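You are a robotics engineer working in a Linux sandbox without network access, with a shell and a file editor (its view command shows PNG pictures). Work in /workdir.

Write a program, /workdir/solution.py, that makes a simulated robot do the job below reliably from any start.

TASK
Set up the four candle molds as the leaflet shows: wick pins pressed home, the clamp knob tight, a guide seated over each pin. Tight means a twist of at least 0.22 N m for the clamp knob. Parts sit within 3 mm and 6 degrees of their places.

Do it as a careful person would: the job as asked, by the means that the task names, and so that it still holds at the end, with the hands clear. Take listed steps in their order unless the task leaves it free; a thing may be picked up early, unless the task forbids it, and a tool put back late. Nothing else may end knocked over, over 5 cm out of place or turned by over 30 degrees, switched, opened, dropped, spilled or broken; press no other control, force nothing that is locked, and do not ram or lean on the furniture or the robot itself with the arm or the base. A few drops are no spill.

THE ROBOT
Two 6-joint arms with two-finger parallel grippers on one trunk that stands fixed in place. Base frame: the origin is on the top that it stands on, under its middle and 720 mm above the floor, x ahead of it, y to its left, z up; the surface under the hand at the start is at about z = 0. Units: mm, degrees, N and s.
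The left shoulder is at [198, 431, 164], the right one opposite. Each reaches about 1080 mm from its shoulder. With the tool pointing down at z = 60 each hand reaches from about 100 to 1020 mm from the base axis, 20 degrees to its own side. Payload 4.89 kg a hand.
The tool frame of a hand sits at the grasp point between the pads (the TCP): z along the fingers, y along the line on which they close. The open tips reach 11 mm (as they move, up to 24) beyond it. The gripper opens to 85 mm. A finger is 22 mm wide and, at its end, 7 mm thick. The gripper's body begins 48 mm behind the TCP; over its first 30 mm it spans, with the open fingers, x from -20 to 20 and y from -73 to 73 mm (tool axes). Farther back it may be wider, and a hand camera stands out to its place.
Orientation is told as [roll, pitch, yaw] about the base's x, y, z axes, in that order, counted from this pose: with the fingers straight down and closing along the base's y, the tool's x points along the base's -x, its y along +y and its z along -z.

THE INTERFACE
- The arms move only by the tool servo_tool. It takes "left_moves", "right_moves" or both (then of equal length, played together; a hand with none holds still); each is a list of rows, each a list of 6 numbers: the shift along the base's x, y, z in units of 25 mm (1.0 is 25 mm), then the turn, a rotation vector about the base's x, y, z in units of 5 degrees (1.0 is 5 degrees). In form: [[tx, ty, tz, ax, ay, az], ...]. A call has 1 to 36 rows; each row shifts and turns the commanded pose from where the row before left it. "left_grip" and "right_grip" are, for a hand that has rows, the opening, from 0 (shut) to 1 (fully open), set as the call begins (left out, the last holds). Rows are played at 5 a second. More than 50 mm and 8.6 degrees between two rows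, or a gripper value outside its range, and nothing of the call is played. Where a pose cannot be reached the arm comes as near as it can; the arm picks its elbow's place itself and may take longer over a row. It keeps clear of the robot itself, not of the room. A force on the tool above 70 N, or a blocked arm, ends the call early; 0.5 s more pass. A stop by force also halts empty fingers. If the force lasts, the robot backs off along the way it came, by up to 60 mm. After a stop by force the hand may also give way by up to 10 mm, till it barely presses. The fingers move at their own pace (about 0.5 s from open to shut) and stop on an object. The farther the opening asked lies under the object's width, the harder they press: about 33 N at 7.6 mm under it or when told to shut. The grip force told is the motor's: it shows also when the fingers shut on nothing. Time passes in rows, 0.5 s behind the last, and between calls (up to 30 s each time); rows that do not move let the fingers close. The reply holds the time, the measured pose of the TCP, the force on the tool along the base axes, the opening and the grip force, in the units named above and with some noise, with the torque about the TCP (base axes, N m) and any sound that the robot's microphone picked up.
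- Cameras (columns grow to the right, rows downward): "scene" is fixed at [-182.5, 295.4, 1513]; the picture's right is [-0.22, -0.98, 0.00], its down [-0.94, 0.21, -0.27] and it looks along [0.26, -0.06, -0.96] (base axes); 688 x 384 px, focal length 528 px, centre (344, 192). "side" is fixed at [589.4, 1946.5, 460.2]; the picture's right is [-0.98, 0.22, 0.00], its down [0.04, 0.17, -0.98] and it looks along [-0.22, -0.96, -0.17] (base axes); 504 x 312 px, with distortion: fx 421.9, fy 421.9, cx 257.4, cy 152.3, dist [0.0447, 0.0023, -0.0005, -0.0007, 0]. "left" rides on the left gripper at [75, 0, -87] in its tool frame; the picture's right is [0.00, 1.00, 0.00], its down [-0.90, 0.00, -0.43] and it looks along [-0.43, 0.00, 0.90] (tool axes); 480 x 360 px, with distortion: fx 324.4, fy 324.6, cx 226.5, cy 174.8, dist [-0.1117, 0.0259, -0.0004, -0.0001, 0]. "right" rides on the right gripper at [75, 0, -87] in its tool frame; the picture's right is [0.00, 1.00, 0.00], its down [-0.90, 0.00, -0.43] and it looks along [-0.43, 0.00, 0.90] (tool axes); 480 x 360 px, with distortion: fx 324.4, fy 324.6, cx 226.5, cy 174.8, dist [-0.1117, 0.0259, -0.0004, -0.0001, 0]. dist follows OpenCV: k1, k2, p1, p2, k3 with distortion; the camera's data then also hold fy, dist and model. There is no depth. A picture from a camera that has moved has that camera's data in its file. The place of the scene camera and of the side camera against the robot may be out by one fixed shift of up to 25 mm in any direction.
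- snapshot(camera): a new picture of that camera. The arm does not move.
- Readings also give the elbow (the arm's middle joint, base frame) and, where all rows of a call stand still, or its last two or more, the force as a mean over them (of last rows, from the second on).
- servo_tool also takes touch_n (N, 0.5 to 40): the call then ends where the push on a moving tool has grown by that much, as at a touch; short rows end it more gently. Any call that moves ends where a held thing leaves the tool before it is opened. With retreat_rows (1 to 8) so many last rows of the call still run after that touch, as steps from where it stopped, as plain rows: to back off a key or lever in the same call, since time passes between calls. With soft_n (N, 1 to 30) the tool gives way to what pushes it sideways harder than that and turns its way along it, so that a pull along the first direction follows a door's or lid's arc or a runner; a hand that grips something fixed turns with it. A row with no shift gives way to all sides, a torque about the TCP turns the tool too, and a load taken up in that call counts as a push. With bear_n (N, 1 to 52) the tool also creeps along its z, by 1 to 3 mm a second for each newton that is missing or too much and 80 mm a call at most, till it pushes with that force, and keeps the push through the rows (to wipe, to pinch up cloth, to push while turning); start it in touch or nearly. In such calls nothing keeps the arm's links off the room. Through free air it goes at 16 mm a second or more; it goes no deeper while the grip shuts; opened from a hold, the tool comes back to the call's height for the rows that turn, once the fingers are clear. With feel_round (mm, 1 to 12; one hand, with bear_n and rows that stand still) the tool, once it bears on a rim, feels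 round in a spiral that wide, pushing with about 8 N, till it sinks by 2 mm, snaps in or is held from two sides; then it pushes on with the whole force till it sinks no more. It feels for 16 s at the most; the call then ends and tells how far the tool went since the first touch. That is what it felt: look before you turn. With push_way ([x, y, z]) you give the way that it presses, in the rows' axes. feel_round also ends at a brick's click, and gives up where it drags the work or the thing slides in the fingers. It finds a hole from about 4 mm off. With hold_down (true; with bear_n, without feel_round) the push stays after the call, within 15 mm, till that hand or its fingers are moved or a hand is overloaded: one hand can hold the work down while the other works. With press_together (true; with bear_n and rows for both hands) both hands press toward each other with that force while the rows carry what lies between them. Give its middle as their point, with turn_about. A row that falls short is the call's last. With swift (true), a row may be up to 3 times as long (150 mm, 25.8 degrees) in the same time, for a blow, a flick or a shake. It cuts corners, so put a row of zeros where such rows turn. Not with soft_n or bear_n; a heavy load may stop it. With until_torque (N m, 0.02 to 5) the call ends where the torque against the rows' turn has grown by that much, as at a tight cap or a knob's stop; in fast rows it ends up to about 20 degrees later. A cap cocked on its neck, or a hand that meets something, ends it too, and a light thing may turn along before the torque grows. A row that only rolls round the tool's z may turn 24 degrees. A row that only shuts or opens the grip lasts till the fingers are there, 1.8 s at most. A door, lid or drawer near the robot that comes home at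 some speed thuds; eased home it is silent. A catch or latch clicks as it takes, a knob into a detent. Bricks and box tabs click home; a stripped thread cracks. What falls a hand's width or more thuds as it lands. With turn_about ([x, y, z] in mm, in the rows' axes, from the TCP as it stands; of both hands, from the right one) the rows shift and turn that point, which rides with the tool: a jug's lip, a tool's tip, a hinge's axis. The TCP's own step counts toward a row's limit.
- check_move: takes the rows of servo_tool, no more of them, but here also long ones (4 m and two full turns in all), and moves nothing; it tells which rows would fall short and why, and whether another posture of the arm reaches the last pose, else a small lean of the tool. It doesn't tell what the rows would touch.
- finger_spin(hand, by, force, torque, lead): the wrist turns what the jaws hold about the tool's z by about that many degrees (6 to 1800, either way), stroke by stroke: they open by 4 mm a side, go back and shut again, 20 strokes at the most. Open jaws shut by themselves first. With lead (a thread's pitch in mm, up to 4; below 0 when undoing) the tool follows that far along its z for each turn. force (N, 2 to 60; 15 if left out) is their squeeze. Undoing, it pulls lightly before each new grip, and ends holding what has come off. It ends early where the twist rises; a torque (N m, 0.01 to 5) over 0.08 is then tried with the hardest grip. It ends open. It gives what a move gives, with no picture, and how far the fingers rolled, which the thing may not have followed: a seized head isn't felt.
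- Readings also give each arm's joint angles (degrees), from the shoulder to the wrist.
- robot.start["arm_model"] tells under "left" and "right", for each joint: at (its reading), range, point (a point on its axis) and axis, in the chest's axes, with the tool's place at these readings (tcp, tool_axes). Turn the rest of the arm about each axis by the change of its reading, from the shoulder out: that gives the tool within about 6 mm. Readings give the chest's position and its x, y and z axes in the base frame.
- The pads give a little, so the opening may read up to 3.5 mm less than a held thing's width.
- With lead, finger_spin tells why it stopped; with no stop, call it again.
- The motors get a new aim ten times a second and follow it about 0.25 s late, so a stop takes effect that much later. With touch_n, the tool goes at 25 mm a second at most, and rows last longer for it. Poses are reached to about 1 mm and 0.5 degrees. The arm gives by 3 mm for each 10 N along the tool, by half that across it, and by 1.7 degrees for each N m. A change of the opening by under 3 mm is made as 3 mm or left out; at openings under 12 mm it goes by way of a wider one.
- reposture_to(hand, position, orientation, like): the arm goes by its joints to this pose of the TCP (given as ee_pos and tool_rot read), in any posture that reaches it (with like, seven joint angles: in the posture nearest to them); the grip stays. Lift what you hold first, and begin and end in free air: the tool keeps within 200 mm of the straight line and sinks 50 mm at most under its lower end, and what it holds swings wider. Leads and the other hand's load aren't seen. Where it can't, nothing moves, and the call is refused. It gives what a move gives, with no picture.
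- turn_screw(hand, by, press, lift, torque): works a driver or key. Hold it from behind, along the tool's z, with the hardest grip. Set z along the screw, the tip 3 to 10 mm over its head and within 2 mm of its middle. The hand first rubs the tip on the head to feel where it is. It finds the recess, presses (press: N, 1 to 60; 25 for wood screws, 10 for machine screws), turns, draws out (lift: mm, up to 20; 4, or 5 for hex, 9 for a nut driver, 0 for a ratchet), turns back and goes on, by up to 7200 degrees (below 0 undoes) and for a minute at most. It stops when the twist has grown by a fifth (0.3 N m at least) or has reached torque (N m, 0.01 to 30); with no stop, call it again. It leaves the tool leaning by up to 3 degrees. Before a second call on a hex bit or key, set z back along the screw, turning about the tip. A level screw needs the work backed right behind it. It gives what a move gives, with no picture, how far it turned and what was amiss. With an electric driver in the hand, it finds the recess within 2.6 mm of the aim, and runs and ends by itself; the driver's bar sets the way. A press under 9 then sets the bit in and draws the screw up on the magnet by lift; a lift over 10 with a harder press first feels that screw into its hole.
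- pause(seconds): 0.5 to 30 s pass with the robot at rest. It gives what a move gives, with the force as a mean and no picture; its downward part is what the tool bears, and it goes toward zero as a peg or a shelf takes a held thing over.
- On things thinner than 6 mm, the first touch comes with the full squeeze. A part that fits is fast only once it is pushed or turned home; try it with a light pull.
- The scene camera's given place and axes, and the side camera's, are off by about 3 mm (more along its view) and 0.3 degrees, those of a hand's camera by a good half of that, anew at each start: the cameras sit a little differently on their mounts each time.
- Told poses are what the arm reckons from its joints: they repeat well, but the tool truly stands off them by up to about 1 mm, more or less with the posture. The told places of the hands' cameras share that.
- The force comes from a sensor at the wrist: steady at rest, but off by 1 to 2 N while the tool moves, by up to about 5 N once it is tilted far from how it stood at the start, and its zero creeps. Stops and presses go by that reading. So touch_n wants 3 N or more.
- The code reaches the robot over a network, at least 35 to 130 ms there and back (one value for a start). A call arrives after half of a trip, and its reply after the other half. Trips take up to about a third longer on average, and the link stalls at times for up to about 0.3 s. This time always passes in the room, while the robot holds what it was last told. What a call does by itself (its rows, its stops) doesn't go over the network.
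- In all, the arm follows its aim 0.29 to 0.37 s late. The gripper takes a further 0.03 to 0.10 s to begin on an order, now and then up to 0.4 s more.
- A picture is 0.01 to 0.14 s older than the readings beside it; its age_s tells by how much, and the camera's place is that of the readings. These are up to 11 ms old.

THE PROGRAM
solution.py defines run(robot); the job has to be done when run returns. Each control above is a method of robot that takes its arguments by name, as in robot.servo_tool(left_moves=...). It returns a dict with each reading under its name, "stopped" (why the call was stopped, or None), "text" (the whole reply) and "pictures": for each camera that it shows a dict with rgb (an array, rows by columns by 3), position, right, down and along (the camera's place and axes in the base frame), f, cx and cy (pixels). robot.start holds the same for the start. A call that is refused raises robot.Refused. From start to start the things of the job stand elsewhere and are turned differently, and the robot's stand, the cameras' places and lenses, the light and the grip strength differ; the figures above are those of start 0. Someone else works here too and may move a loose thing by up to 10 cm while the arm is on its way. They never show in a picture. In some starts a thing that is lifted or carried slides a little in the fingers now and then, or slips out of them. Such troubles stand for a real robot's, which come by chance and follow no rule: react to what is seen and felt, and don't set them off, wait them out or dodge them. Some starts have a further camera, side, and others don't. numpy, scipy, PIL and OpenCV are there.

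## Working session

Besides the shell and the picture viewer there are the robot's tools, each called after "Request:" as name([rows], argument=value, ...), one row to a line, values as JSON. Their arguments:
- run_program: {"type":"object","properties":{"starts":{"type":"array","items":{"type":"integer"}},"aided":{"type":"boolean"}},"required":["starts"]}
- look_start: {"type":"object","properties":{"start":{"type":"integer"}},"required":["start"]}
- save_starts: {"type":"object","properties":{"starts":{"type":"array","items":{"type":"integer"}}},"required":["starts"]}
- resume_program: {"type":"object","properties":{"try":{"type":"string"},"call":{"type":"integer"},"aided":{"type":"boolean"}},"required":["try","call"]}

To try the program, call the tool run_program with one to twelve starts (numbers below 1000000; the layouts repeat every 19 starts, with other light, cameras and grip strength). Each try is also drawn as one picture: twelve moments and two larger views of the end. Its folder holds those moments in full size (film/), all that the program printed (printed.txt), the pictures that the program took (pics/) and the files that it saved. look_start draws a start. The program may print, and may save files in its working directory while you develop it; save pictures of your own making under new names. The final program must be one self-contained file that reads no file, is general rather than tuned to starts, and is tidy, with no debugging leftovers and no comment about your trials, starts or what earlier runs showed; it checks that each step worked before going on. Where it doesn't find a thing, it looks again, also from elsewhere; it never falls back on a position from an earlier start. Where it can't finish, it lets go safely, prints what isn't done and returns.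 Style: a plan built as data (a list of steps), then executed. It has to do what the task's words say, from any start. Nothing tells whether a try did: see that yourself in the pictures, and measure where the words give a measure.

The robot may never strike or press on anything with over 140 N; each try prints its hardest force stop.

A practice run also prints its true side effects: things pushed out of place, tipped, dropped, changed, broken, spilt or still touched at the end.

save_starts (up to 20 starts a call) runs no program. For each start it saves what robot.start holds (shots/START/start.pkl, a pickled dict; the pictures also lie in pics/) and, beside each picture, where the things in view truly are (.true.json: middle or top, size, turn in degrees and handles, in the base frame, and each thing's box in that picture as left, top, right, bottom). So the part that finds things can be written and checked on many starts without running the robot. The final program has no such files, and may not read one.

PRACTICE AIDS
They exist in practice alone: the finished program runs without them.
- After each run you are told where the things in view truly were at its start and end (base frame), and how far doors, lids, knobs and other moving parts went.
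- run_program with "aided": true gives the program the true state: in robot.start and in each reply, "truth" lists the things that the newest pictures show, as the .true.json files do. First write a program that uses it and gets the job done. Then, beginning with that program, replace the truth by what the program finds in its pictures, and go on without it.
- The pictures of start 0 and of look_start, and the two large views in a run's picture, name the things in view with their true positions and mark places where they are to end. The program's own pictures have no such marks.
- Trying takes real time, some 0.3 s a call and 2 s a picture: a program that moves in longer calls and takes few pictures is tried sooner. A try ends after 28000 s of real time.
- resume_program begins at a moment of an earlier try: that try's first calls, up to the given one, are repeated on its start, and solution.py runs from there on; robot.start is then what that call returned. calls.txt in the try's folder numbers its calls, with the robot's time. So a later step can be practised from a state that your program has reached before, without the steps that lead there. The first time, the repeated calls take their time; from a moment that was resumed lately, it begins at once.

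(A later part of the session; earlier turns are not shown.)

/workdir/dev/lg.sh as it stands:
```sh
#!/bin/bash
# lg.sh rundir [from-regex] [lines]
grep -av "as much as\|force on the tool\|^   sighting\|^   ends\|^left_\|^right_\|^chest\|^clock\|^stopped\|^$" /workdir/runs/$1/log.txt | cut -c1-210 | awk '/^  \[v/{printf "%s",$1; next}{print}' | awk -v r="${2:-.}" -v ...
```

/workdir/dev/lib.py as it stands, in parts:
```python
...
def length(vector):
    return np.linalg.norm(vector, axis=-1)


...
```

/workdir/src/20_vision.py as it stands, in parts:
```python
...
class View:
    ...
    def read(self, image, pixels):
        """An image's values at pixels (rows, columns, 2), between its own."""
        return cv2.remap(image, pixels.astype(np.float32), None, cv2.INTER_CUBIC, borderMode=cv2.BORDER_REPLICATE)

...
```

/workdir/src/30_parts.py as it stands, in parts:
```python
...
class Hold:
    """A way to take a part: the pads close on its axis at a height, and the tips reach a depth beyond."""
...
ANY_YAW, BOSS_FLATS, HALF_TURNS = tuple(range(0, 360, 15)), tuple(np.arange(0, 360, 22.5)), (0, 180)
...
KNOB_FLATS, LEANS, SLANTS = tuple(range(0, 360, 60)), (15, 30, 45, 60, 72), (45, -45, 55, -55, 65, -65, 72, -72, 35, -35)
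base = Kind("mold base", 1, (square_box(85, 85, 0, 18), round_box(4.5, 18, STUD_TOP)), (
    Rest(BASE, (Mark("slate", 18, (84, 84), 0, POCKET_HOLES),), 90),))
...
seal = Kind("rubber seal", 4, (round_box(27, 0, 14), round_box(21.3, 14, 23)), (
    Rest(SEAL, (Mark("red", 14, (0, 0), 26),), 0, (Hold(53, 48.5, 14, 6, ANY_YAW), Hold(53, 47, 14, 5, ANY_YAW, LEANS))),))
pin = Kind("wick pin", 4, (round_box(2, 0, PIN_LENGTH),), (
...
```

```bash
cd /workdir; cat src/70_handling.py src/75_room.py src/80_fitting.py src/90_plan.py
```

```text
# ---------------------------------------------------------------------------
# Choosing how to take a part and where to put it; taking it and putting it down.
# ---------------------------------------------------------------------------

TOUCH = 6.0     # N


@dataclass
class Choice:
    arm: Arm
    thing: Thing
    hold: Hold
    grasp: np.ndarray       # the tool's pose in the part's frame

    @property
    def pose(self):
        return self.thing.pose @ self.grasp

    @property
    def hover(self):
        """The pose to look from, with the tips well clear of the part."""
        return self.pose @ shift(z=-(self.thing.kind.height - self.hold.height + self.hold.depth + 28))

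    def room(self, bench):
        """The room that the hand has to spare on its way in, and as it closes."""
        closed = bench.space(self.arm, self.hold.width, [self.thing]).room(self.pose, near=True)
        if closed < 0:
            return closed
        return bench.space(self.arm, self.hold.opening, [self.thing]).room(self.way_in, near=True)

    @property
    def way_in(self):
        return along(straight(self.hover, self.pose), 15, 5)


def twist_cost(arm, pose):
    """Grows as the wrist has to turn far, or near to its stops."""
    now, then = arm.kinematics.postures(np.array([arm.pose, pose]))[:, 5]
    return abs(then - now) / 30 + max(0.0, abs(then) - 140) / 3


def lift(arm, thing, hold):
    """Raises the part between the fingers out of whatever it sits in."""
    rise = 45 if thing.carrier else 20
    arm.held, arm.hold, arm.grip = thing, hold, inverse(arm.pose) @ thing.pose
    thing.put("held", thing.pose)
    arm.follow([straight(arm.aim, shift(z=rise) @ arm.aim)])


def grasps(bench, arm, thing, holds, most):
    """The clear ways for this arm to take a part, the best first, each with the bench and the arm as they would then be."""
    def candidates():
        for hold in holds:
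            for lean in hold.leans:
                choices = [Choice(arm, thing, hold, hold.grasp(yaw, lean)) for yaw in hold.yaws]
                rooms = [(choice.room(bench), choice) for choice in choices]
                ranked = [(twist_cost(arm, choice.pose) - min(room, 12), choice) for room, choice in rooms if room >= 0]
                yield from (choice for _, choice in sorted(ranked, key=lambda entry: entry[0])[:3])

    for choice in itertools.islice(candidates(), most):
        laden, hand, part = bench.imagined(arm, thing)
        try:
            laden.go(hand, choice.hover, choice.hold.opening, [choice.pose])
        except NoWay:
            continue
        hand.play([choice.pose], choice.hold.width)
        lift(hand, part, choice.hold)
        if laden.space(hand, other_at=laden.other(hand).aim).open_exits(hand.aim, 1):
            yield choice, laden, hand


def placing(bench, arm, seat, rise, period, facing=None):
    """A tool pose that puts the held part on a seat, turned by any multiple of a period, and that the arm can
    come down to from rise above it; if possible, with the tool's yaw near facing. None if there is none."""
    ranked = []
    for angle in range(0, 360, period or 15):
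        if not period and facing is not None:
            angle += facing - yaw_of(seat @ inverse(arm.grip) @ TOOL_DOWN)
        pose = seat @ turn(z=angle) @ inverse(arm.grip)
        if np.isfinite(arm.kinematics.postures(pose)).all():
            aside = 0 if facing is None else abs(wrap(yaw_of(pose @ TOOL_DOWN) - facing))
            ranked.append((twist_cost(arm, pose) + aside / 8, pose))
    space = bench.space(arm, arm.hold.release)
    clear = (pose for _, pose in sorted(ranked, key=lambda entry: entry[0])
             if space.room(along(straight(shift(z=2) @ pose, shift(z=rise) @ pose), 15, 5), near=True) >= 0)
    return next((pose for pose in itertools.islice(clear, 3) if bench.can_go(arm, shift(z=rise) @ pose, [pose])), None)


def free_spots(bench, thing):
    """Places on the table with room for a hand all round the part, those on its way to the base first."""
    blocks = bench.blocks([thing]) + MAST
    radius = length(thing.kind.spheres(np.eye(4))[:, :2]).max()
    spots, taken = [shift(x, y) for x in range(150, 540, 15) for y in range(-480, 490, 15)], [thing.pose]
    for spot in sorted(spots, key=lambda spot: apart(spot, thing.pose) + 0.5 * apart(spot, bench.base.pose)):
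        if (min(apart(spot, shift(*arm.kinematics.shoulder)) for arm in bench.arms) > 290
                and apart(spot, bench.base.pose) > 165 + radius and min(apart(spot, other) for other in taken) > 70
                and gap_to_blocks(beads(place_of(spot), place_of(spot) + 100 * UP, radius, 5), blocks) > 32):
            taken.append(spot)
            yield spot


def take(bench, choice):
    """Takes a part, looking at it from above and again before the fingers close."""
    arm, thing, hold = choice.arm, choice.thing, choice.hold
    seen = bench.rack if thing.carrier is bench.rack else thing
    log("take", thing.kind.name, arm.name, desc(choice.pose @ TOOL_DOWN), arm.reply["clock"])  #dev
    bench.go(arm, choice.hover, hold.opening, [choice.pose])
    sight(bench, seen, bench.look(arm), 8.0)
    if apart(arm.aim, choice.hover) > 25 or choice.room(bench) < -1.5:
        raise Trouble(f"the {thing.kind.name} has to be taken another way")
    arm.settle(choice.hover)
    try:
        if arm.feel_to(choice.pose, TOUCH):
            raise Trouble(f"the fingers met something beside the {thing.kind.name}")
        arm.settle(choice.pose)
        sight(bench, seen, bench.look(arm), 2.5)
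        arm.settle(choice.pose)
        arm.stay(3, hold.squeeze)
        log("  closed", arm.opening, arm.reply[arm.name + "_finger_force"], arm.force)  #dev
        if not max(hold.squeeze + 1.0, hold.width - 5.0) < arm.opening < hold.width + 2.5:
            raise Trouble(f"the fingers did not close on the {thing.kind.name}")
    except Trouble:
        seen.state = "lost"
        arm.stay(3, hold.opening)
        arm.follow([straight(arm.aim, choice.hover)])
        raise
    lift(arm, thing, hold)
    arm.grip[1, 3] = inverse(choice.grasp)[1, 3]


def check_grip(arm, view):
    """Corrects, from a picture, how the part sits in the fingers."""
    thing = arm.held
    if thing.kind is pin:
        return
    shape, pose = thing.kind.upright.shape, arm.pose @ arm.grip
    if thing.kind is seal:
        shape = shape.moved(inverse(arm.grip) @ np.diag([1, min(1, (arm.opening + 1.5) / 54), 1, 1]) @ arm.grip)
    pads = arm.pose @ shift(z=tip_depth(arm.opening) - arm.hold.depth)
    free = fit_shape(shape, pose, [view], (4, 1, 4, 0, 6, 2), (12, 8, 4, 2, 2), pads)  #dev
    fit = fit_shape(shape, pose, [view], (2, 0 if thing.kind is tube else 1, 0, 0, 0, 2 if thing.kind.upright.period else 0), (4, 2, 2), pads)
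    log("  in hand", desc(inverse(pads) @ fit.pose @ inverse(pose) @ pads), round(fit.match, 2), "free", desc(inverse(pads) @ free.pose @ inverse(pose) @ pads), round(free.match, 2), arm.opening)  #dev
    if fit.good(0.5):
        arm.grip = inverse(arm.pose) @ fit.pose


def let_go(arm, state, pose, carrier=None, site=None, back=50.0):
    """Opens the fingers and draws the hand back."""
    thing, arm.held = arm.held, None
    thing.put(state, pose, carrier, site)
    arm.stay(3, arm.hold.release)
    arm.follow([straight(arm.aim, arm.aim @ shift(z=-back))])


def set_aside(bench, arm, spots=()):
    """Stands the held part on one of these spots, or else on any free one."""
    spots = itertools.chain(spots, itertools.islice(free_spots(bench, arm.held), 15))
    goal = next((goal for goal in (placing(bench, arm, spot, 25, 0) for spot in spots) if goal is not None), None)
    if goal is None:
        raise Trouble(f"there is no room to put the {arm.held.kind.name} down")
    log("set aside", desc(goal @ arm.grip))  #dev
    bench.go(arm, shift(z=25) @ goal, then=[goal])
    arm.feel_to(shift(z=-5) @ goal, 4.0, 2.0)
    pose = arm.pose @ arm.grip
    let_go(arm, "loose", shift(*place_of(pose)[:2]) @ turn(z=yaw_of(pose)))


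@dataclass
class Errand:
    """Getting a part of a kind to a seat, to which it comes down from rise above."""
    kind: Kind
    seat: np.ndarray
    rise: float
    facing: float = None

    def parts(self, bench):
        return sorted(bench.of(self.kind, "loose"), key=lambda thing: apart(thing.pose, self.seat))

    def goal(self, bench, arm):
        """The tool's pose on the seat, if this hand holds a part in such a way that it can get there."""
        if arm.held and arm.held.kind is self.kind and arm.hold is self.kind.upright.holds[0]:
            return placing(bench, arm, self.seat, self.rise, self.kind.upright.period, self.facing)
        return None

    def direct(self, bench, things=None):
        """A way to take a part such that it can go straight to the seat."""
        for thing in things or self.parts(bench):
            for arm in nearest_arms(bench, thing) if thing.rest is self.kind.upright else ():
                for choice, laden, hand in grasps(bench, arm, thing, thing.rest.holds[:1], 3):
                    if self.goal(laden, hand) is not None:
                        return choice
        return None

    def relayed(self, bench):
        """A way to take a part, and a spot to stand it on from where it can go straight to the seat."""
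        moves = (removal(bench, thing, lambda after, moved: self.direct(after, [moved])) for thing in self.parts(bench))
        return next(filter(None, moves), None)

    def cleared(self, bench):
        """A way to take something that is in the way, and a spot to stand it on."""
        def nearness(other):
            return min([apart(other.pose, self.seat) - 80]
                       + [apart(other.pose, thing.pose) for thing in self.parts(bench) if thing is not other])

        others = sorted((thing for thing in bench.standing() if thing.carrier is None and thing.rest.holds), key=nearness)
        for solved in (self.direct, self.relayed):
            for other in others[:6]:
                move = solved(bench.without(other)) and removal(bench, other, lambda after, _: solved(after))
                if move:
                    return move
        moves = (removal(bench, other, lambda *_: True) for other in others[:6] if not other.moved)
        return next(filter(None, moves), None)


def removal(bench, thing, helps):
    """A way to take a part and a spot to stand it on, such that the bench would then be one that helps."""
    spots, verdicts = list(itertools.islice(free_spots(bench, thing), 12)), {}
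    for arm in nearest_arms(bench, thing):
        for choice, laden, hand in grasps(bench, arm, thing, thing.rest.holds, 12):
            for index, spot in enumerate(spots):
                if verdicts.get(index, True) and placing(laden, hand, spot, 25, 0) is not None:
                    after, moved = bench.imagined(thing)
                    moved.put("loose", spot)
                    verdicts[index] = helps(after, moved)
                    if verdicts[index]:
                        return choice, spot
    return None


def fetch(bench, errand):
    """Gets a part into a hand that can put it on the seat; returns that arm and the tool's pose there."""
    for _ in range(6):
        for arm in bench.arms:
            goal = errand.goal(bench, arm)
            if goal is not None:
                return arm, goal
            if arm.held:
                set_aside(bench, arm)
        choice = errand.direct(bench)
        move = (choice, None) if choice else errand.relayed(bench) or errand.cleared(bench)
        if move is None:
            break
        choice, spot = move
        take(bench, choice)
        if spot is not None:
            choice.thing.moved = True
            set_aside(bench, choice.arm, [spot])
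    raise Trouble(f"no {errand.kind.name} can be brought to its place")
# ---------------------------------------------------------------------------
# A shoulder passes lower over the table than the pins will stand, so a base
# that lies under its sweep is first drawn out from there by one of its pockets.
# ---------------------------------------------------------------------------

SHOULDER_SWEEP = 222.0


def shoulder_room(bench, pose):
    """How far the pins of a base at this pose would stand outside the shoulders' sweep."""
    return min(apart(pose @ shift(x, y), shift(*arm.kinematics.shoulder))
               for x, y in POCKETS for arm in bench.arms) - SHOULDER_SWEEP


def has_room(bench):
    return bench.base.pose is not None and (bool(bench.of(seal, "fitted")) or shoulder_room(bench, bench.base.pose) >= 0)


def in_the_way(bench, offset):
    """The things that the base would meet if it slid by an offset."""
    spheres = np.vstack([base.spheres(shift(*share * offset) @ bench.base.pose) for share in (0.5, 1.0)])
    return [thing for thing in bench.standing()
            if thing is not bench.base and gap_to_blocks(spheres, thing.kind.blocks(thing.pose)) < 12]


def draw_base_out(bench):
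    offsets = [next((offset for offset in np.outer(range(6, 130, 2), way)
                     if shoulder_room(bench, shift(*offset) @ bench.base.pose) > 6), None) for way in circle(1, 0, corners=24)]
    offset = min((offset for offset in offsets if offset is not None), key=lambda offset: length(offset) + sum(
        15 if thing.rest.holds and thing.carrier is None else 200 for thing in in_the_way(bench, offset)))
    for thing in in_the_way(bench, offset):
        move = removal(bench, thing, lambda after, moved: moved not in in_the_way(after, offset))
        if move is None:
            raise Trouble(f"the {thing.kind.name} can't be taken out of the way")
        take(bench, move[0])
        set_aside(bench, move[0].arm, [move[1]])
    site = max(range(len(POCKETS)), key=lambda site: bench.base.pose[:2, :2] @ POCKETS[site] @ offset[:2])
    slack = offset * 15 / length(offset)
    for arm, aside in itertools.product(nearest_arms(bench, bench.base), (0, 20, -20, 40, -40)):
        hook = bench.base.pose @ tool_at(*POCKETS[site], 13.5 + tip_depth(0), 225 + 90 * site + aside)
        end = shift(*offset + slack) @ hook
        if bench.space(arm, 0, [bench.base]).room(along(straight(hook, end), 10, 5), near=True) >= 0 \
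                and bench.can_go(arm, shift(z=30) @ hook, [hook, end], 0):
            break
    else:
        raise Trouble("no hand can draw the mold base out")
    log("draw base", arm.name, offset)  #dev
    bench.go(arm, shift(z=30) @ hook, 0, [hook, end])
    met = arm.feel_to(hook, TOUCH)
    if not met:
        arm.play([*along(straight(hook, end), 3, 5)[1:], end, end, shift(*offset) @ hook])
        bench.base.put("loose", shift(*offset) @ bench.base.pose)
    arm.follow([straight(arm.aim, shift(z=130) @ arm.aim)])
    arm.stay(3, FULL_OPENING)
    sight(bench, bench.base, bench.look(arm), 10.0)
# ---------------------------------------------------------------------------
# Fitting the parts. Heights are those of a part's underside over the table.
# ---------------------------------------------------------------------------

KNOB_TORQUE, THREAD_PITCH = 0.4, 1.25


@dataclass(frozen=True)
class Fitting:
    kind: Kind
    seat: float         # where it ends
    entry: float        # where it meets what it has to go into or over
    approach: float     # where it is brought in and looked at
    push: float         # N
    allowance: float    # how far above its seat it may come to a stop


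SEAL_FITTING = Fitting(seal, 12, 18, 32, 8, 3.5)
PIN_FITTING = Fitting(pin, 16, 35, 55, 35, 2.0)
TUBE_FITTING = Fitting(tube, 26, 35, 150, 8, 3.5)
PLATE_FITTING = Fitting(plate, 91, 124, 150, 6, 3.0)
KNOB_FITTING = Fitting(knob, 120.5, 124, 150, 6, 1.8)
GUIDE_FITTING = Fitting(guide, 93.5, 132, 156, 6, 3.0)


def seat_of(bench, fitting, site):
    """A part's pose when it is home; a guide lies square to the line from the stud."""
    if site is None:
        return bench.base.pose @ shift(z=fitting.seat)
    return bench.base.pose @ shift(*POCKETS[site], fitting.seat) @ turn(z=135 + 90 * site)


def lower(arm, goal, fitting):
    """Brings the held part down onto its seat, feeling for the way in where it catches."""
    def above():
        return arm.pose[2, 3] - goal[2, 3]

    over = shift(z=fitting.entry - fitting.seat + 4) @ goal
    arm.settle(shift(z=above()) @ goal)
    if not arm.feel_to(over, TOUCH):
        arm.settle(over)
    for attempt in range(4):
        touched = arm.feel_to(shift(z=-above() - 4 - 0.35 * fitting.push) @ arm.aim, fitting.push, 1.5)
        log("  lowered", round(above(), 1), touched, (place_of(arm.pose) - place_of(goal))[:2].round(1), arm.force, arm.opening)  #dev
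        if above() < fitting.allowance:
            return
        if attempt == 1 and fitting.kind.upright.period:
            arm.play([turn_at(arm.aim, angle) for angle in (0, 1, 2, 1, 0, -1, -2, -1, 0, 0)], bear_n=5)
        else:
            arm.stay(10, bear_n=max(8, 1.4 * fitting.push), feel_round=4)
        log("  felt", round(above(), 1), (place_of(arm.pose) - place_of(goal))[:2].round(1), arm.force, arm.reply["stopped"])  #dev
        arm.aim = arm.pose
        arm.settle(shift(z=1 + 0.3 * max(0.0, arm.force[2])) @ arm.pose)
    arm.follow([straight(arm.aim, shift(z=fitting.approach - fitting.seat - above()) @ arm.aim)])
    raise Trouble(f"the {fitting.kind.name} does not go home")


def turn_at(pose, angle):
    return pose @ turn(z=angle)


def inspect(bench, thing, view):
    """Checks in a picture that a fitted part sits at its place."""
    others = bench.without(thing)
    sight(others, others.base, view.without(thing.rest.shape.mask(thing.pose, view)), 2.5, 0.5)
    bench.base.put("loose", others.base.pose)
    shape = thing.rest.shape + others.shape_of(others.base).hiding().moved(inverse(thing.relative))
    fit = fit_shape(shape, thing.pose, [view], (1, 1, 4, 0, 0, 4 if thing.rest.period else 0), (10, 6, 3, 2, 2))
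    off = inverse(thing.pose) @ fit.pose
    log("  inspect", thing.kind.name, desc(off), round(fit.match, 2), round(fit.seen, 2))  #dev
    if not fit.good(0.4, 0.2) or length(place_of(off)) > 3 or abs(yaw_of(off)) > 5:
        log("  NOT SEATED")  #dev


def is_fitted(bench, fitting, site=None):
    return bench.fitted(fitting.kind, site) is not None


def fit_part(bench, fitting, site=None):
    """Fetches a part and puts it on its seat, with the camera on the outer side."""
    facing = None if site is None else yaw_of(bench.base.pose) + 225 + 90 * site
    errand = Errand(fitting.kind, seat_of(bench, fitting, site), fitting.approach - fitting.seat, facing)
    arm, goal = fetch(bench, errand)
    thing = arm.held
    bench.go(arm, shift(z=errand.rise) @ goal, then=[goal])
    view = bench.look(arm)
    check_grip(arm, view)
    sight(bench, bench.base, view, 4.0, 0.5)
    seat = aligned(seat_of(bench, fitting, site), arm.pose @ arm.grip, fitting.kind.upright.period)
    lower(arm, seat @ inverse(arm.grip), fitting)
    if fitting.kind is knob:
        return screw_down(bench, arm, seat)
    let_go(arm, "fitted", seat, bench.base, site, 80 if fitting.kind is pin else 65)
    if fitting.kind is not pin:
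        inspect(bench, thing, bench.look(arm))


def screw_down(bench, arm, seat):
    thing, arm.held = arm.held, None
    thing.put("fitted", shift(z=-7) @ seat, bench.base)
    start, tight = arm.pose[2, 3], 0
    for _ in range(7):
        arm.note(bench.robot.finger_spin(hand=arm.name, by=1080, force=20, torque=KNOB_TORQUE, lead=THREAD_PITCH))
        arm.aim = arm.pose
        log("  spun", arm.reply["fingers rolled"], arm.reply["strokes"], round(start - arm.pose[2, 3], 1), arm.reply["stopped"], arm.reply["clock"])  #dev
        tight += "torque" in (arm.reply["stopped"] or "")
        if tight == 2:
            break
    arm.follow([straight(arm.aim, shift(z=65) @ arm.aim)])
    view = bench.look(arm)
    fits = [fit_shape(KNOB, thing.pose @ turn(z=yaw), [view], (0.5, 0.5, 5, 0, 0, 10)) for yaw in (0, 20, 40)]
    fit = max(fits, key=lambda fit: fit.match)
    log("  knob", desc(inverse(bench.base.pose) @ fit.pose), fit.match)  #dev
    thing.put("fitted", fit.pose, bench.base)
# ---------------------------------------------------------------------------
# The plan. The first step that is not done is always the one worked on, so
# whatever is lost or undone on the way is taken up again.
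# ---------------------------------------------------------------------------

@dataclass(frozen=True)
class Step:
    title: str
    is_done: callable
    action: callable
    arguments: tuple = ()
    tries: int = 5


def fitting_steps(title, fitting):
    return [Step(f"{title} {site + 1}", is_fitted, fit_part, (fitting, site)) for site in range(len(POCKETS))]


PLAN = [
    Step("find the parts", all_found, search, tries=3),
    Step("check the right camera", lambda bench, index: bench.arms[index].calibrated, calibrate, (1,)),
    Step("check the left camera", lambda bench, index: bench.arms[index].calibrated, calibrate, (0,)),
    Step("draw the base clear of the shoulders", has_room, draw_base_out, tries=3),
    *fitting_steps("seat seal", SEAL_FITTING),
    *fitting_steps("press home wick pin", PIN_FITTING),
    *fitting_steps("stand tube", TUBE_FITTING),
    Step("lay on the clamp plate", is_fitted, fit_part, (PLATE_FITTING,)),
    Step("put on the clamp knob", is_fitted, fit_part, (KNOB_FITTING,)),
    *fitting_steps("seat guide", GUIDE_FITTING),
]


def open_steps(bench):
    return [step for step in PLAN if not step.is_done(bench, *step.arguments)]


def clear_hands(bench):
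    """Puts down whatever is still held, and takes both hands away."""
    for arm in bench.arms:
        try:
            if arm.held:
                set_aside(bench, arm)
            bench.park(arm)
        except (Trouble, bench.robot.Refused) as trouble:
            print(f"The {arm.name} hand is not clear: {trouble}")


def run(robot):
    bench, failures = Bench(robot), collections.Counter()
    start_log(bench)  #dev
    while (steps := open_steps(bench)) and failures[steps[0]] < steps[0].tries:
        step = steps[0]
        log("==", step.title, clock(bench))  #dev
        try:
            step.action(bench, *step.arguments)
            if not step.is_done(bench, *step.arguments):
                raise Trouble("it did not work")
        except (Trouble, robot.Refused) as trouble:
            failures[step] += 1
            print(f"{step.title}: {trouble}")
    clear_hands(bench)
    print("Not done: " + "; ".join(step.title for step in steps) if steps else "The four molds are set up.")
```

```bash
cd /workdir; cat dev/hdr.py dev/devlog.py dev/t_seal.py; ls runs
```

```text
import collections
import copy
import itertools
from dataclasses import dataclass, field

import cv2
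import numpy as np
from scipy.spatial import ConvexHull
from scipy.spatial.transform import Rotation

import pickle, time, sys
np.set_printoptions(suppress=True, precision=2)
LOG = dict(file=None, n=0, t0=time.time(), level=1)
def desc(p):
    r = Rotation.from_matrix(p[:3, :3]).as_euler('xyz', degrees=True)
    return '(%.1f %.1f %.1f | %.1f %.1f %.1f)' % (*p[:3, 3], *r)
def log(*a, level=1):
    if LOG['file']: print(*a, file=LOG['file'], flush=True)
    elif level <= LOG['level']: print(*a)
def clock(bench): return '%.0f real %.0f cpu %.0f' % (max(a.reply['clock'] for a in bench.arms), time.time() - LOG['t0'], time.process_time())
def start_log(bench):
    if 'offline' in vars(type(bench.robot)): return
    LOG['file'] = open('log.txt', 'w'); LOG['t0'] = time.time()
    import builtins
    globals()['print'] = lambda *a, **k: builtins.print(*a, **k) if 'file' in k else (builtins.print(*a), builtins.print('!!', *a, file=LOG['file'], flush=True))
def snap(bench):
    ix = {id(t): i for i, t in enumerate(bench.things)}
    return dict(things=[(t.kind.name, t.state, ix.get(id(t.carrier)), t.relative, t.site) for t in bench.things], leaflet=bench.leaflet, side=bench.side,
                arms=[dict(pose=a.pose, opening=a.opening, tint=a.tint, mount=a.mount, grip=a.grip, held=ix.get(id(a.held)),
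                           hold=a.hold and a.hold.__dict__, calibrated=a.calibrated) for a in bench.arms])
def keep(bench, arm, view, picture):
    if 'offline' in vars(type(bench.robot)): return
    LOG['n'] += 1
    pic = dict(picture); pic['rgb'] = cv2.imencode('.png', picture['rgb'])[1]
    pickle.dump(dict(picture=pic, arm=arm.name, state=snap(bench)), open('v%03d.pkl' % LOG['n'], 'wb'))
    log('  [v%03d %s]' % (LOG['n'], arm.name))
PLAN[:] = PLAN[:8]
_fit = fit_part
def _fit_part(bench, fitting, site):
    for h in seal.upright.holds:
        object.__setattr__(h, 'squeeze', (46, 43, 40, 34)[site]); object.__setattr__(h, 'width', 53)
    _fit(bench, fitting, site)
import dataclasses, inspect as _i
PLAN[4:8] = [dataclasses.replace(s, action=_fit_part) for s in PLAN[4:8]]
_has = has_room
def _room(bench):
    global SHOULDER_SWEEP
    if bench.base.pose is not None and not hasattr(bench, 'x0'):
        bench.x0 = 1
        if 250 < bench.base.pose[0, 3] and bench.base.pose[1, 3] > 220: SHOULDER_SWEEP = 280
    return _has(bench)
PLAN[3] = dataclasses.replace(PLAN[3], is_done=_room)
002_start1
003_start1
004_start1
005_start8
006_start8
007_start8
008_start6
009_start8
010_start8
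011_start8
012_start8
013_start8
014_start8
015_start8
016_start8
017_start8
018_start8
019_start8
020_start0
020_start1
020_start2
020_start3
020_start4
020_start5
020_start6
020_start7
020_start8
020_start9
021_start14
022_start0
023_start10
023_start11
023_start12
023_start7
024_start10
024_start11
024_start12
024_start7
025_start10
025_start12
025_start7
```

```bash
cd /workdir; for s in 10 12 7; do echo "--- $s"; dev/lg.sh 025_start$s "draw the base|seat seal 1" 60; done
```

```text
--- 10
== seat seal 1 131 real 127 cpu 19
take rubber seal left (299.8 82.2 28.3 | 0.0 0.0 105.0) 131.2
[v017  sight rubber seal (-0.7 1.1 0.0 | 0.0 0.0 0.0) 0.99 1.0
[v018  sight rubber seal (-0.1 -0.1 0.0 | 0.0 0.0 0.0) 0.99 1.0
  closed 49.2 11.4 [-0.56  0.57  2.2 ]
[v019  in hand (0.4 0.5 0.0 | -0.0 0.0 0.0) 0.82 free (0.6 0.5 -1.0 | 0.0 5.2 0.4) 0.92 49.2
  sight mold base (0.0 -0.0 0.0 | 0.0 0.0 -0.0) 0.95 0.4
  lowered 0.0 True [-0.1 -0. ] [ 0.1 -0.2  1.2] 49.2
[v020  sight mold base (-0.3 0.2 0.0 | 0.0 0.0 -0.0) 0.99 0.63
  inspect rubber seal (0.1 -0.5 0.9 | 0.0 0.0 0.0) 1.0 1.0
== seat seal 2 174 real 182 cpu 20
take rubber seal right (89.2 -100.2 28.3 | 0.0 0.0 90.0) 90.0
[v021  sight rubber seal (0.6 0.1 0.0 | 0.0 0.0 0.0) 0.98 1.0
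[v022  sight rubber seal (-0.3 0.6 0.0 | 0.0 0.0 0.0) 0.99 1.0
  closed 48.5 21.9 [-0.68 -0.8   3.2 ]
[v023  in hand (-0.4 -0.0 0.0 | 0.0 0.0 0.0) 1.0 free (-0.9 -0.0 0.7 | 0.0 0.2 0.2) 1.0 48.5
  sight mold base (-0.2 -0.0 0.0 | 0.0 0.0 -0.1) 0.96 0.38
  lowered 0.1 True [-0.3  0.2] [ 0.5 -0.2  0.5] 48.5
[v024  sight mold base (0.0 -0.2 0.0 | 0.0 0.0 0.0) 1.0 0.62
  inspect rubber seal (-0.2 -0.9 0.4 | 0.0 0.0 0.0) 1.0 1.0
== seat seal 3 230 real 244 cpu 22
take rubber seal left (245.1 222.6 28.3 | 0.0 0.0 -60.0) 188.9
[v025  sight rubber seal (0.5 -0.6 0.0 | 0.0 0.0 0.0) 1.0 1.0
[v026  sight rubber seal (-0.1 -0.3 0.0 | 0.0 0.0 0.0) 0.99 1.0
  closed 45.9 22.9 [-0.21  0.    1.03]
[v027  in hand (0.5 -0.3 0.0 | -0.0 0.0 -0.0) 0.66 free (1.1 -0.4 -1.9 | 0.0 8.1 0.3) 0.9 45.9
  sight mold base (0.5 0.2 0.0 | 0.0 0.0 0.1) 0.97 0.38
  lowered 0.2 True [-0.   0.2] [0.1 0.1 0.4] 45.9
[v028  sight mold base (-0.3 0.1 0.0 | 0.0 0.0 -0.0) 0.99 0.61
  inspect rubber seal (-0.4 0.2 0.7 | 0.0 0.0 0.0) 1.0 1.0
== seat seal 4 279 real 307 cpu 23
take rubber seal left (67.6 280.8 24.8 | 0.0 45.0 -90.0) 279.4
[v029  sight rubber seal (0.3 -0.5 0.0 | 0.0 0.0 0.0) 0.9 1.0
[v030  sight rubber seal (0.1 -0.1 0.0 | 0.0 0.0 0.0) 1.0 1.0
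  closed 45.9 40.3 [-0.72 -1.94  1.69]
set aside (150.0 135.0 -0.0 | -0.0 0.0 -0.0)
take rubber seal left (149.4 135.1 28.3 | 0.0 0.0 -60.1) 312.8
[v031  sight rubber seal (1.5 0.4 0.0 | 0.0 0.0 0.0) 1.0 1.0
[v032  sight rubber seal (0.1 -0.1 0.0 | 0.0 0.0 0.0) 1.0 1.0
  closed 45.1 38.7 [-0.63  0.18  2.82]
[v033  in hand (1.4 0.1 0.0 | 0.0 0.0 0.0) 0.96 free (1.2 0.1 -0.0 | -0.0 2.4 -0.1) 0.95 45.1
  sight mold base (-0.1 -0.1 0.0 | 0.0 0.0 -0.0) 0.97 0.37
  lowered 0.2 True [ 0.1 -0.4] [ 0.3 -0.5  0.1] 45.1
[v034  sight mold base (0.0 0.2 0.0 | 0.0 0.0 0.1) 0.97 0.6
  inspect rubber seal (-0.1 0.8 0.6 | 0.0 0.0 0.0) 1.0 1.0
!! The four molds are set up.
--- 12
== draw the base clear of the shoulders 197 real 203 cpu 35
take rubber seal left (408.1 306.8 28.3 | 0.0 0.0 120.0) 197.2
[v024  sight rubber seal (-0.2 0.6 0.0 | 0.0 0.0 0.0) 1.0 1.0
[v025  sight rubber seal (-0.3 -0.0 0.0 | 0.0 0.0 0.0) 1.0 1.0
  closed 49.3 2.7 [ 0.14 -0.88  0.21]
!! draw the base clear of the shoulders: the fingers did not close on the rubber seal
== find the parts 213 real 219 cpu 36
[v026  looked left 1 lost: [] False
== draw the base clear of the shoulders 220 real 228 cpu 38
take rubber seal left (409.1 308.6 28.3 | 0.0 0.0 60.0) 220.4
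[v027  sight rubber seal (-0.5 -0.8 0.0 | 0.0 0.0 0.0) 0.99 1.0
[v028  sight rubber seal (0.1 0.0 0.0 | 0.0 0.0 0.0) 1.0 1.0
  closed 51.5 9.5 [ 0.38 -0.42  0.42]
set aside (465.0 255.0 0.0 | 0.0 0.0 -15.0)
take pin guide left (398.2 184.5 25.7 | 0.0 0.0 -23.4) 254.4
[v029  sight pin guide (-1.3 0.4 0.0 | 0.0 0.0 -0.2) 0.93 1.0
[v030  sight pin guide (0.2 -0.2 0.0 | 0.0 0.0 -0.0) 0.9 1.0
  closed 56.0 32.1 [ 0.72 -0.76  0.41]
set aside (480.0 60.0 0.0 | 0.0 0.0 60.0)
draw base left [ 73.41 -19.67   0.  ]
[v031  sight mold base (-13.9 -4.4 0.0 | 0.0 0.0 6.5) 1.0 0.97
!! draw the base clear of the shoulders: it did not work
== draw the base clear of the shoulders 315 real 327 cpu 41
draw base left [11.59  3.11  0.  ]
[v032  sight mold base (-7.1 -0.2 0.0 | 0.0 0.0 -1.3) 1.0 0.97
== seat seal 1 340 real 350 cpu 41
take rubber seal left (465.4 255.1 28.3 | 0.0 0.0 -135.1) 339.7
[v033  sight rubber seal (0.7 -1.4 0.0 | 0.0 0.0 -0.0) 1.0 1.0
[v034  sight rubber seal (-0.1 0.1 0.0 | 0.0 0.0 -0.0) 0.98 1.0
  closed 50.6 16.7 [ 0.45 -0.39  1.09]
[v035  in hand (0.4 0.8 0.0 | -0.0 0.0 0.0) 0.99 free (-0.3 0.9 0.5 | -0.0 2.7 -0.6) 1.0 49.9
  sight mold base (0.1 -0.1 0.0 | 0.0 0.0 -0.0) 0.96 0.36
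  lowered 0.4 True [ 0.2 -0.5] [ 0.7 -0.8  1.6] 49.9
[v036  sight mold base (-0.2 -0.1 0.0 | 0.0 0.0 0.0) 0.99 0.62
  inspect rubber seal (0.5 -0.0 1.5 | 0.0 0.0 -0.0) 1.0 1.0
== seat seal 2 367 real 384 cpu 42
take rubber seal left (328.3 84.8 28.3 | 0.0 0.0 -90.0) 367.1
[v037  sight rubber seal (-0.4 -0.8 0.0 | 0.0 0.0 0.0) 1.0 1.0
[v038  sight rubber seal (-0.1 -0.2 0.0 | 0.0 0.0 0.0) 0.99 1.0
  closed 49.9 21.1 [ 0.06 -0.71  3.84]
[v039  in hand (0.4 0.3 0.0 | 0.0 0.0 0.0) 1.0 free (-0.4 0.2 1.1 | 0.0 0.8 0.4) 1.0 49.6
  sight mold base (0.2 0.1 0.0 | 0.0 0.0 0.0) 0.94 0.36
  lowered 0.4 True [ 0.3 -0.1] [ 0.  -1.1  2.1] 49.9
[v040  sight mold base (0.3 0.0 0.0 | 0.0 0.0 -0.0) 0.98 0.62
  inspect rubber seal (0.2 0.6 1.4 | 0.0 0.0 0.0) 0.92 1.0
== seat seal 3 400 real 425 cpu 43
take rubber seal left (327.6 713.3 28.3 | 0.0 0.0 45.0) 399.7
[v041  sight rubber seal (-0.7 -0.7 0.0 | 0.0 0.0 0.0) 0.98 1.0
[v042  sight rubber seal (-0.2 0.3 0.0 | 0.0 0.0 0.0) 0.93 1.0
  closed 46.4 21.2 [ 0.53 -1.4   1.74]
[v043  in hand (0.5 -0.6 -0.0 | -0.0 0.0 -0.0) 0.6 free (1.5 -0.7 -2.7 | -0.0 9.4 -0.2) 0.92 46.4
  sight mold base (-0.6 -0.2 0.0 | 0.0 0.0 -0.0) 0.99 0.37
  lowered 0.4 True [-0.1  0.1] [ 0.6 -1.1  1.4] 46.4
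[v044  sight mold base (0.2 -0.2 0.0 | 0.0 0.0 -0.0) 1.0 0.61
  inspect rubber seal (-0.6 -0.3 1.1 | 0.0 0.0 -0.0) 1.0 1.0
== seat seal 4 444 real 478 cpu 44
take rubber seal left (141.8 641.1 28.8 | 0.0 15.0 105.0) 443.9
[v045  sight rubber seal (-0.9 -0.1 0.0 | 0.0 0.0 0.0) 1.0 1.0
[v046  sight rubber seal (-0.2 0.1 0.0 | 0.0 0.0 0.0) 0.97 1.0
  closed 47.4 37.2 [ 1.02 -1.45  2.99]
--- 7
== draw the base clear of the shoulders 124 real 118 cpu 14
draw base left [ 18.   -31.18   0.  ]
[v016  sight mold base (-3.4 10.0 0.0 | 0.0 0.0 -2.8) 0.96 0.96
!! draw the base clear of the shoulders: it did not work
== draw the base clear of the shoulders 142 real 137 cpu 14
draw base left [ 7.07 -7.07  0.  ]
[v017  sight mold base (-6.7 7.4 0.0 | 0.0 0.0 -0.0) 0.99 0.96
!! draw the base clear of the shoulders: it did not work
== draw the base clear of the shoulders 155 real 151 cpu 14
draw base left [10.39 -6.    0.  ]
[v018  sight mold base (-8.0 4.6 0.0 | 0.0 0.0 0.0) 0.99 0.97
!! draw the base clear of the shoulders: it did not work
!! Not done: draw the base clear of the shoulders; seat seal 1; seat seal 2; seat seal 3; seat seal 4
```

View /workdir/start0/pics/000_scene.png

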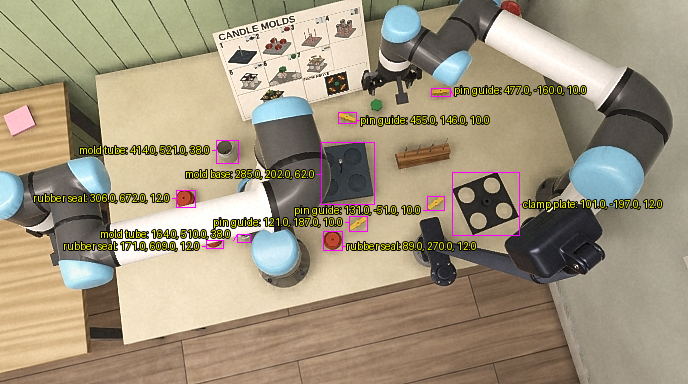

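```bash
cd /workdir; python3 - <<'E'
import re
def sub(f,a,b):
    s=open(f).read(); assert a in s,(f,a); open(f,'w').write(s.replace(a,b))
sub('src/30_parts.py','Hold(53, 48.5, 14, 6, ANY_YAW), Hold(53, 47, 14, 5, ANY_YAW, LEANS)','Hold(53, 43, 14, 6, ANY_YAW), Hold(53, 43, 14, 5, ANY_YAW, LEANS)')
sub('src/70_handling.py','hold.width - 5.0) <','hold.width - 8.0) <')
sub('src/75_room.py','slack = offset * 15 / length(offset)','slack = offset * 22 / length(offset)')
sub('src/75_room.py','bench.base.pose) > 6), None)','bench.base.pose) > 8), None)')
E
cat dev/smoke.py; cat dev/off.py; dev/build.sh; cd dev; OMP_NUM_THREADS=1 timeout 500 python3 smoke.py 7 | tail -5
```

```text
# runs the real loop with pictures stubbed out: catches plain errors
from off import *
stub(); n=int(sys.argv[1]) if sys.argv[1:] else 8; st=layout(n)
def fake_search(b): restore(b,st)
def fake_cal(b,i): b.arms[i].calibrated=True
import dataclasses
lib.PLAN[:]=[dataclasses.replace(s,action={lib.search:fake_search,lib.calibrate:fake_cal}.get(s.action,s.action)) for s in PLAN]
lib.log=lambda *a,**k:None
lib.run(Rb(n))
# kinematic stand-in: runs the plan on known layouts without pictures
import sys; sys.path.insert(0,'/workdir/dev')
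import lib, pickle, time, numpy as np
from lib import *
KN={k.name:k for k in KINDS}
def restore(b,st):
    for t,(name,state,c,rel,site) in zip(b.things,st['things']):
        t.state,t.relative,t.site=state,rel,site; t.carrier=None if c is None else b.things[c]
    b.leaflet=st['leaflet']; b.side=min(b.side,st.get('side',0))
class Rb:
    offline=True
    class Refused(Exception): pass
    def __init__(s,n): s.start=pickle.load(open(f'/workdir/shots/{n%19}/start.pkl','rb')); s.rows=0
WID={h.squeeze:h.width for k in KINDS for r in k.rests for h in r.holds}
def play(a,poses,opening=None,**o):
    poses=list(poses); a.robot.rows+=len(poses)+3
    if not poses: return None
    a.pose=a.aim=poses[-1]; a.reply['clock']=a.robot.rows/5
    if opening is not None: a.opening=next(w for w in sorted({h.width for k in KINDS for r in k.rests for h in r.holds if h.squeeze==opening},reverse=True) if w<a.opening-5)-0.5 if opening in WID and opening<a.opening-6 and len(poses)==3 and np.allclose(poses[0],poses[-1]) and opening<a.opening else opening
    return None
def setup(n,st):
    b=Bench(Rb(n)); restore(b,st)
    for a in b.arms: a.calibrated=True
    return b
def stub():
    lib.Arm.play=play; lib.Bench.look=lambda b,a:None
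    for f in ('sight','check_grip','inspect','aim_at_support','review'): setattr(lib,f,lambda *a,**k:None)
    def sd(b,arm,seat):
        t,arm.held=arm.held,None; t.put('fitted',shift(z=-7)@seat,b.base); arm.opening=51; arm.follow([straight(arm.aim,shift(z=65)@arm.aim)]); b.tight=True
    lib.screw_down=sd
def execute(b,verbose=False):
    ev=[]
    lib.log=lambda *a,**k:(ev.append(a),verbose and print(*a))
    for s in PLAN:
        if s.action in (lib.fit_part,lib.draw_base_out) and not s.is_done(b,*s.arguments):
            try: s.action(b,*s.arguments)
            except Trouble as e: return 'FAIL %s: %s'%(s.title,e),ev
    return 'ok',ev
LEAF={0:(560,200),2:(560,125),4:(500,200),5:(540,200),6:(540,150),7:(540,100),8:(520,60),9:(540,200)}
def layouts():
    L=pickle.load(open('/workdir/dev/layouts.pkl','rb'))
    for n,st in L.items():
        if st['leaflet'] is None: st['leaflet']=shift(*LEAF[n])@turn(y=27.7)
        st['things']=[t if t[1]!='lost' else (t[0],'loose',None,shift(587,-60),None) for t in st['things']]
    return L
def random_layout(seed):
    r=np.random.default_rng(seed); U=r.uniform
    off=np.clip(U(-260,260),-200,200); dy=U(-90,90); leaf=shift(U(535,560),off+dy)@turn(z=U(-8,8))@turn(y=27.7)
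    cols=[(60,420),(60,-420)]; placed=[]
    LB=block(leaf,(0,30),(-212,212),(0,328))
    def put(kind,gen,colgap=8):
        for _ in range(5000):
            p=gen(); sp=kind.spheres(p)
            if gap_to_blocks(sp,placed+[post(shift(*c),88,0,200) for c in cols]+[post(np.eye(4),60,0,200),LB])>colgap and sp[:,0].min()>-40 and abs(sp[:,1]-off).max()<690:
                placed.extend(block(p,xs,ys,(0,200),rad) for xs,ys,_,rad in kind.boxes); return p
        raise RuntimeError
    B=put(base,lambda:shift(U(200,400),np.clip(off+U(-60,120),-190,240))@turn(z=U(-20,20)))
    bx,by=B[:2,3]
    R=put(rack,lambda:shift(np.clip(bx+U(-200,30),150,400),by+U(-255,-150))@turn(z=U(70,130)),20)
    P=put(plate,lambda:shift(np.clip(bx+U(-190,140),95,430),by+U(-490,-350))@turn(z=U(0,90)),10)
    def left(): return shift(U(0,530),off+(U(60,560) if U()<0.88 else U(-160,60)))@turn(z=U(0,360))
    def right(): return shift(U(70,500) if U()<0.9 else U(500,590),off+(U(-360,0) if U()<0.8 else U(0,210)))@turn(z=U(0,360))
    th=[('mold base','loose',None,B,None),('pin rack','loose',None,R,None),('clamp plate','loose',None,P,None)]
    for k,g in ((seal,left),(tube,left),(knob,right),(guide,right)):
        for _ in range(k.count): th.append((k.name,'loose',None,put(k,g,14),None))
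    if U()<0.15:
        placed[:]=placed[:-5]+placed[-5:]; i=7; 
        try: th[i]=(tube.name,'loose',None,put(tube,lambda:left()@tube.rests[1].attitude,14),None)
        except RuntimeError: pass
    th+=[('wick pin','loose',1,shift(s,0,5),None) for s in RACK_SLOTS]
    return dict(things=th,leaflet=leaf,side=max(off-765,-850))
def layout(n): return layouts()[n] if n<100 else random_layout(n)
if __name__=='__main__':
    stub(); L=layouts()
    for n in [int(a) for a in sys.argv[1:]] or L:
        b=setup(n,layout(n)); t0=time.time(); r,ev=execute(b,len(sys.argv)==2)
        print(n,r,'takes',' '.join(e[1].split()[1][:2]+e[2][0].upper() if e[0]=='take' else '>' if e[0]=='set aside' else 'DRAW%d'%length(e[2]) for e in ev if e[0] in('take','set aside','draw base')),'rows %ds cpu %.0fs'%(b.robot.rows/5,time.time()-t0),flush=True)
The four molds are set up.
```

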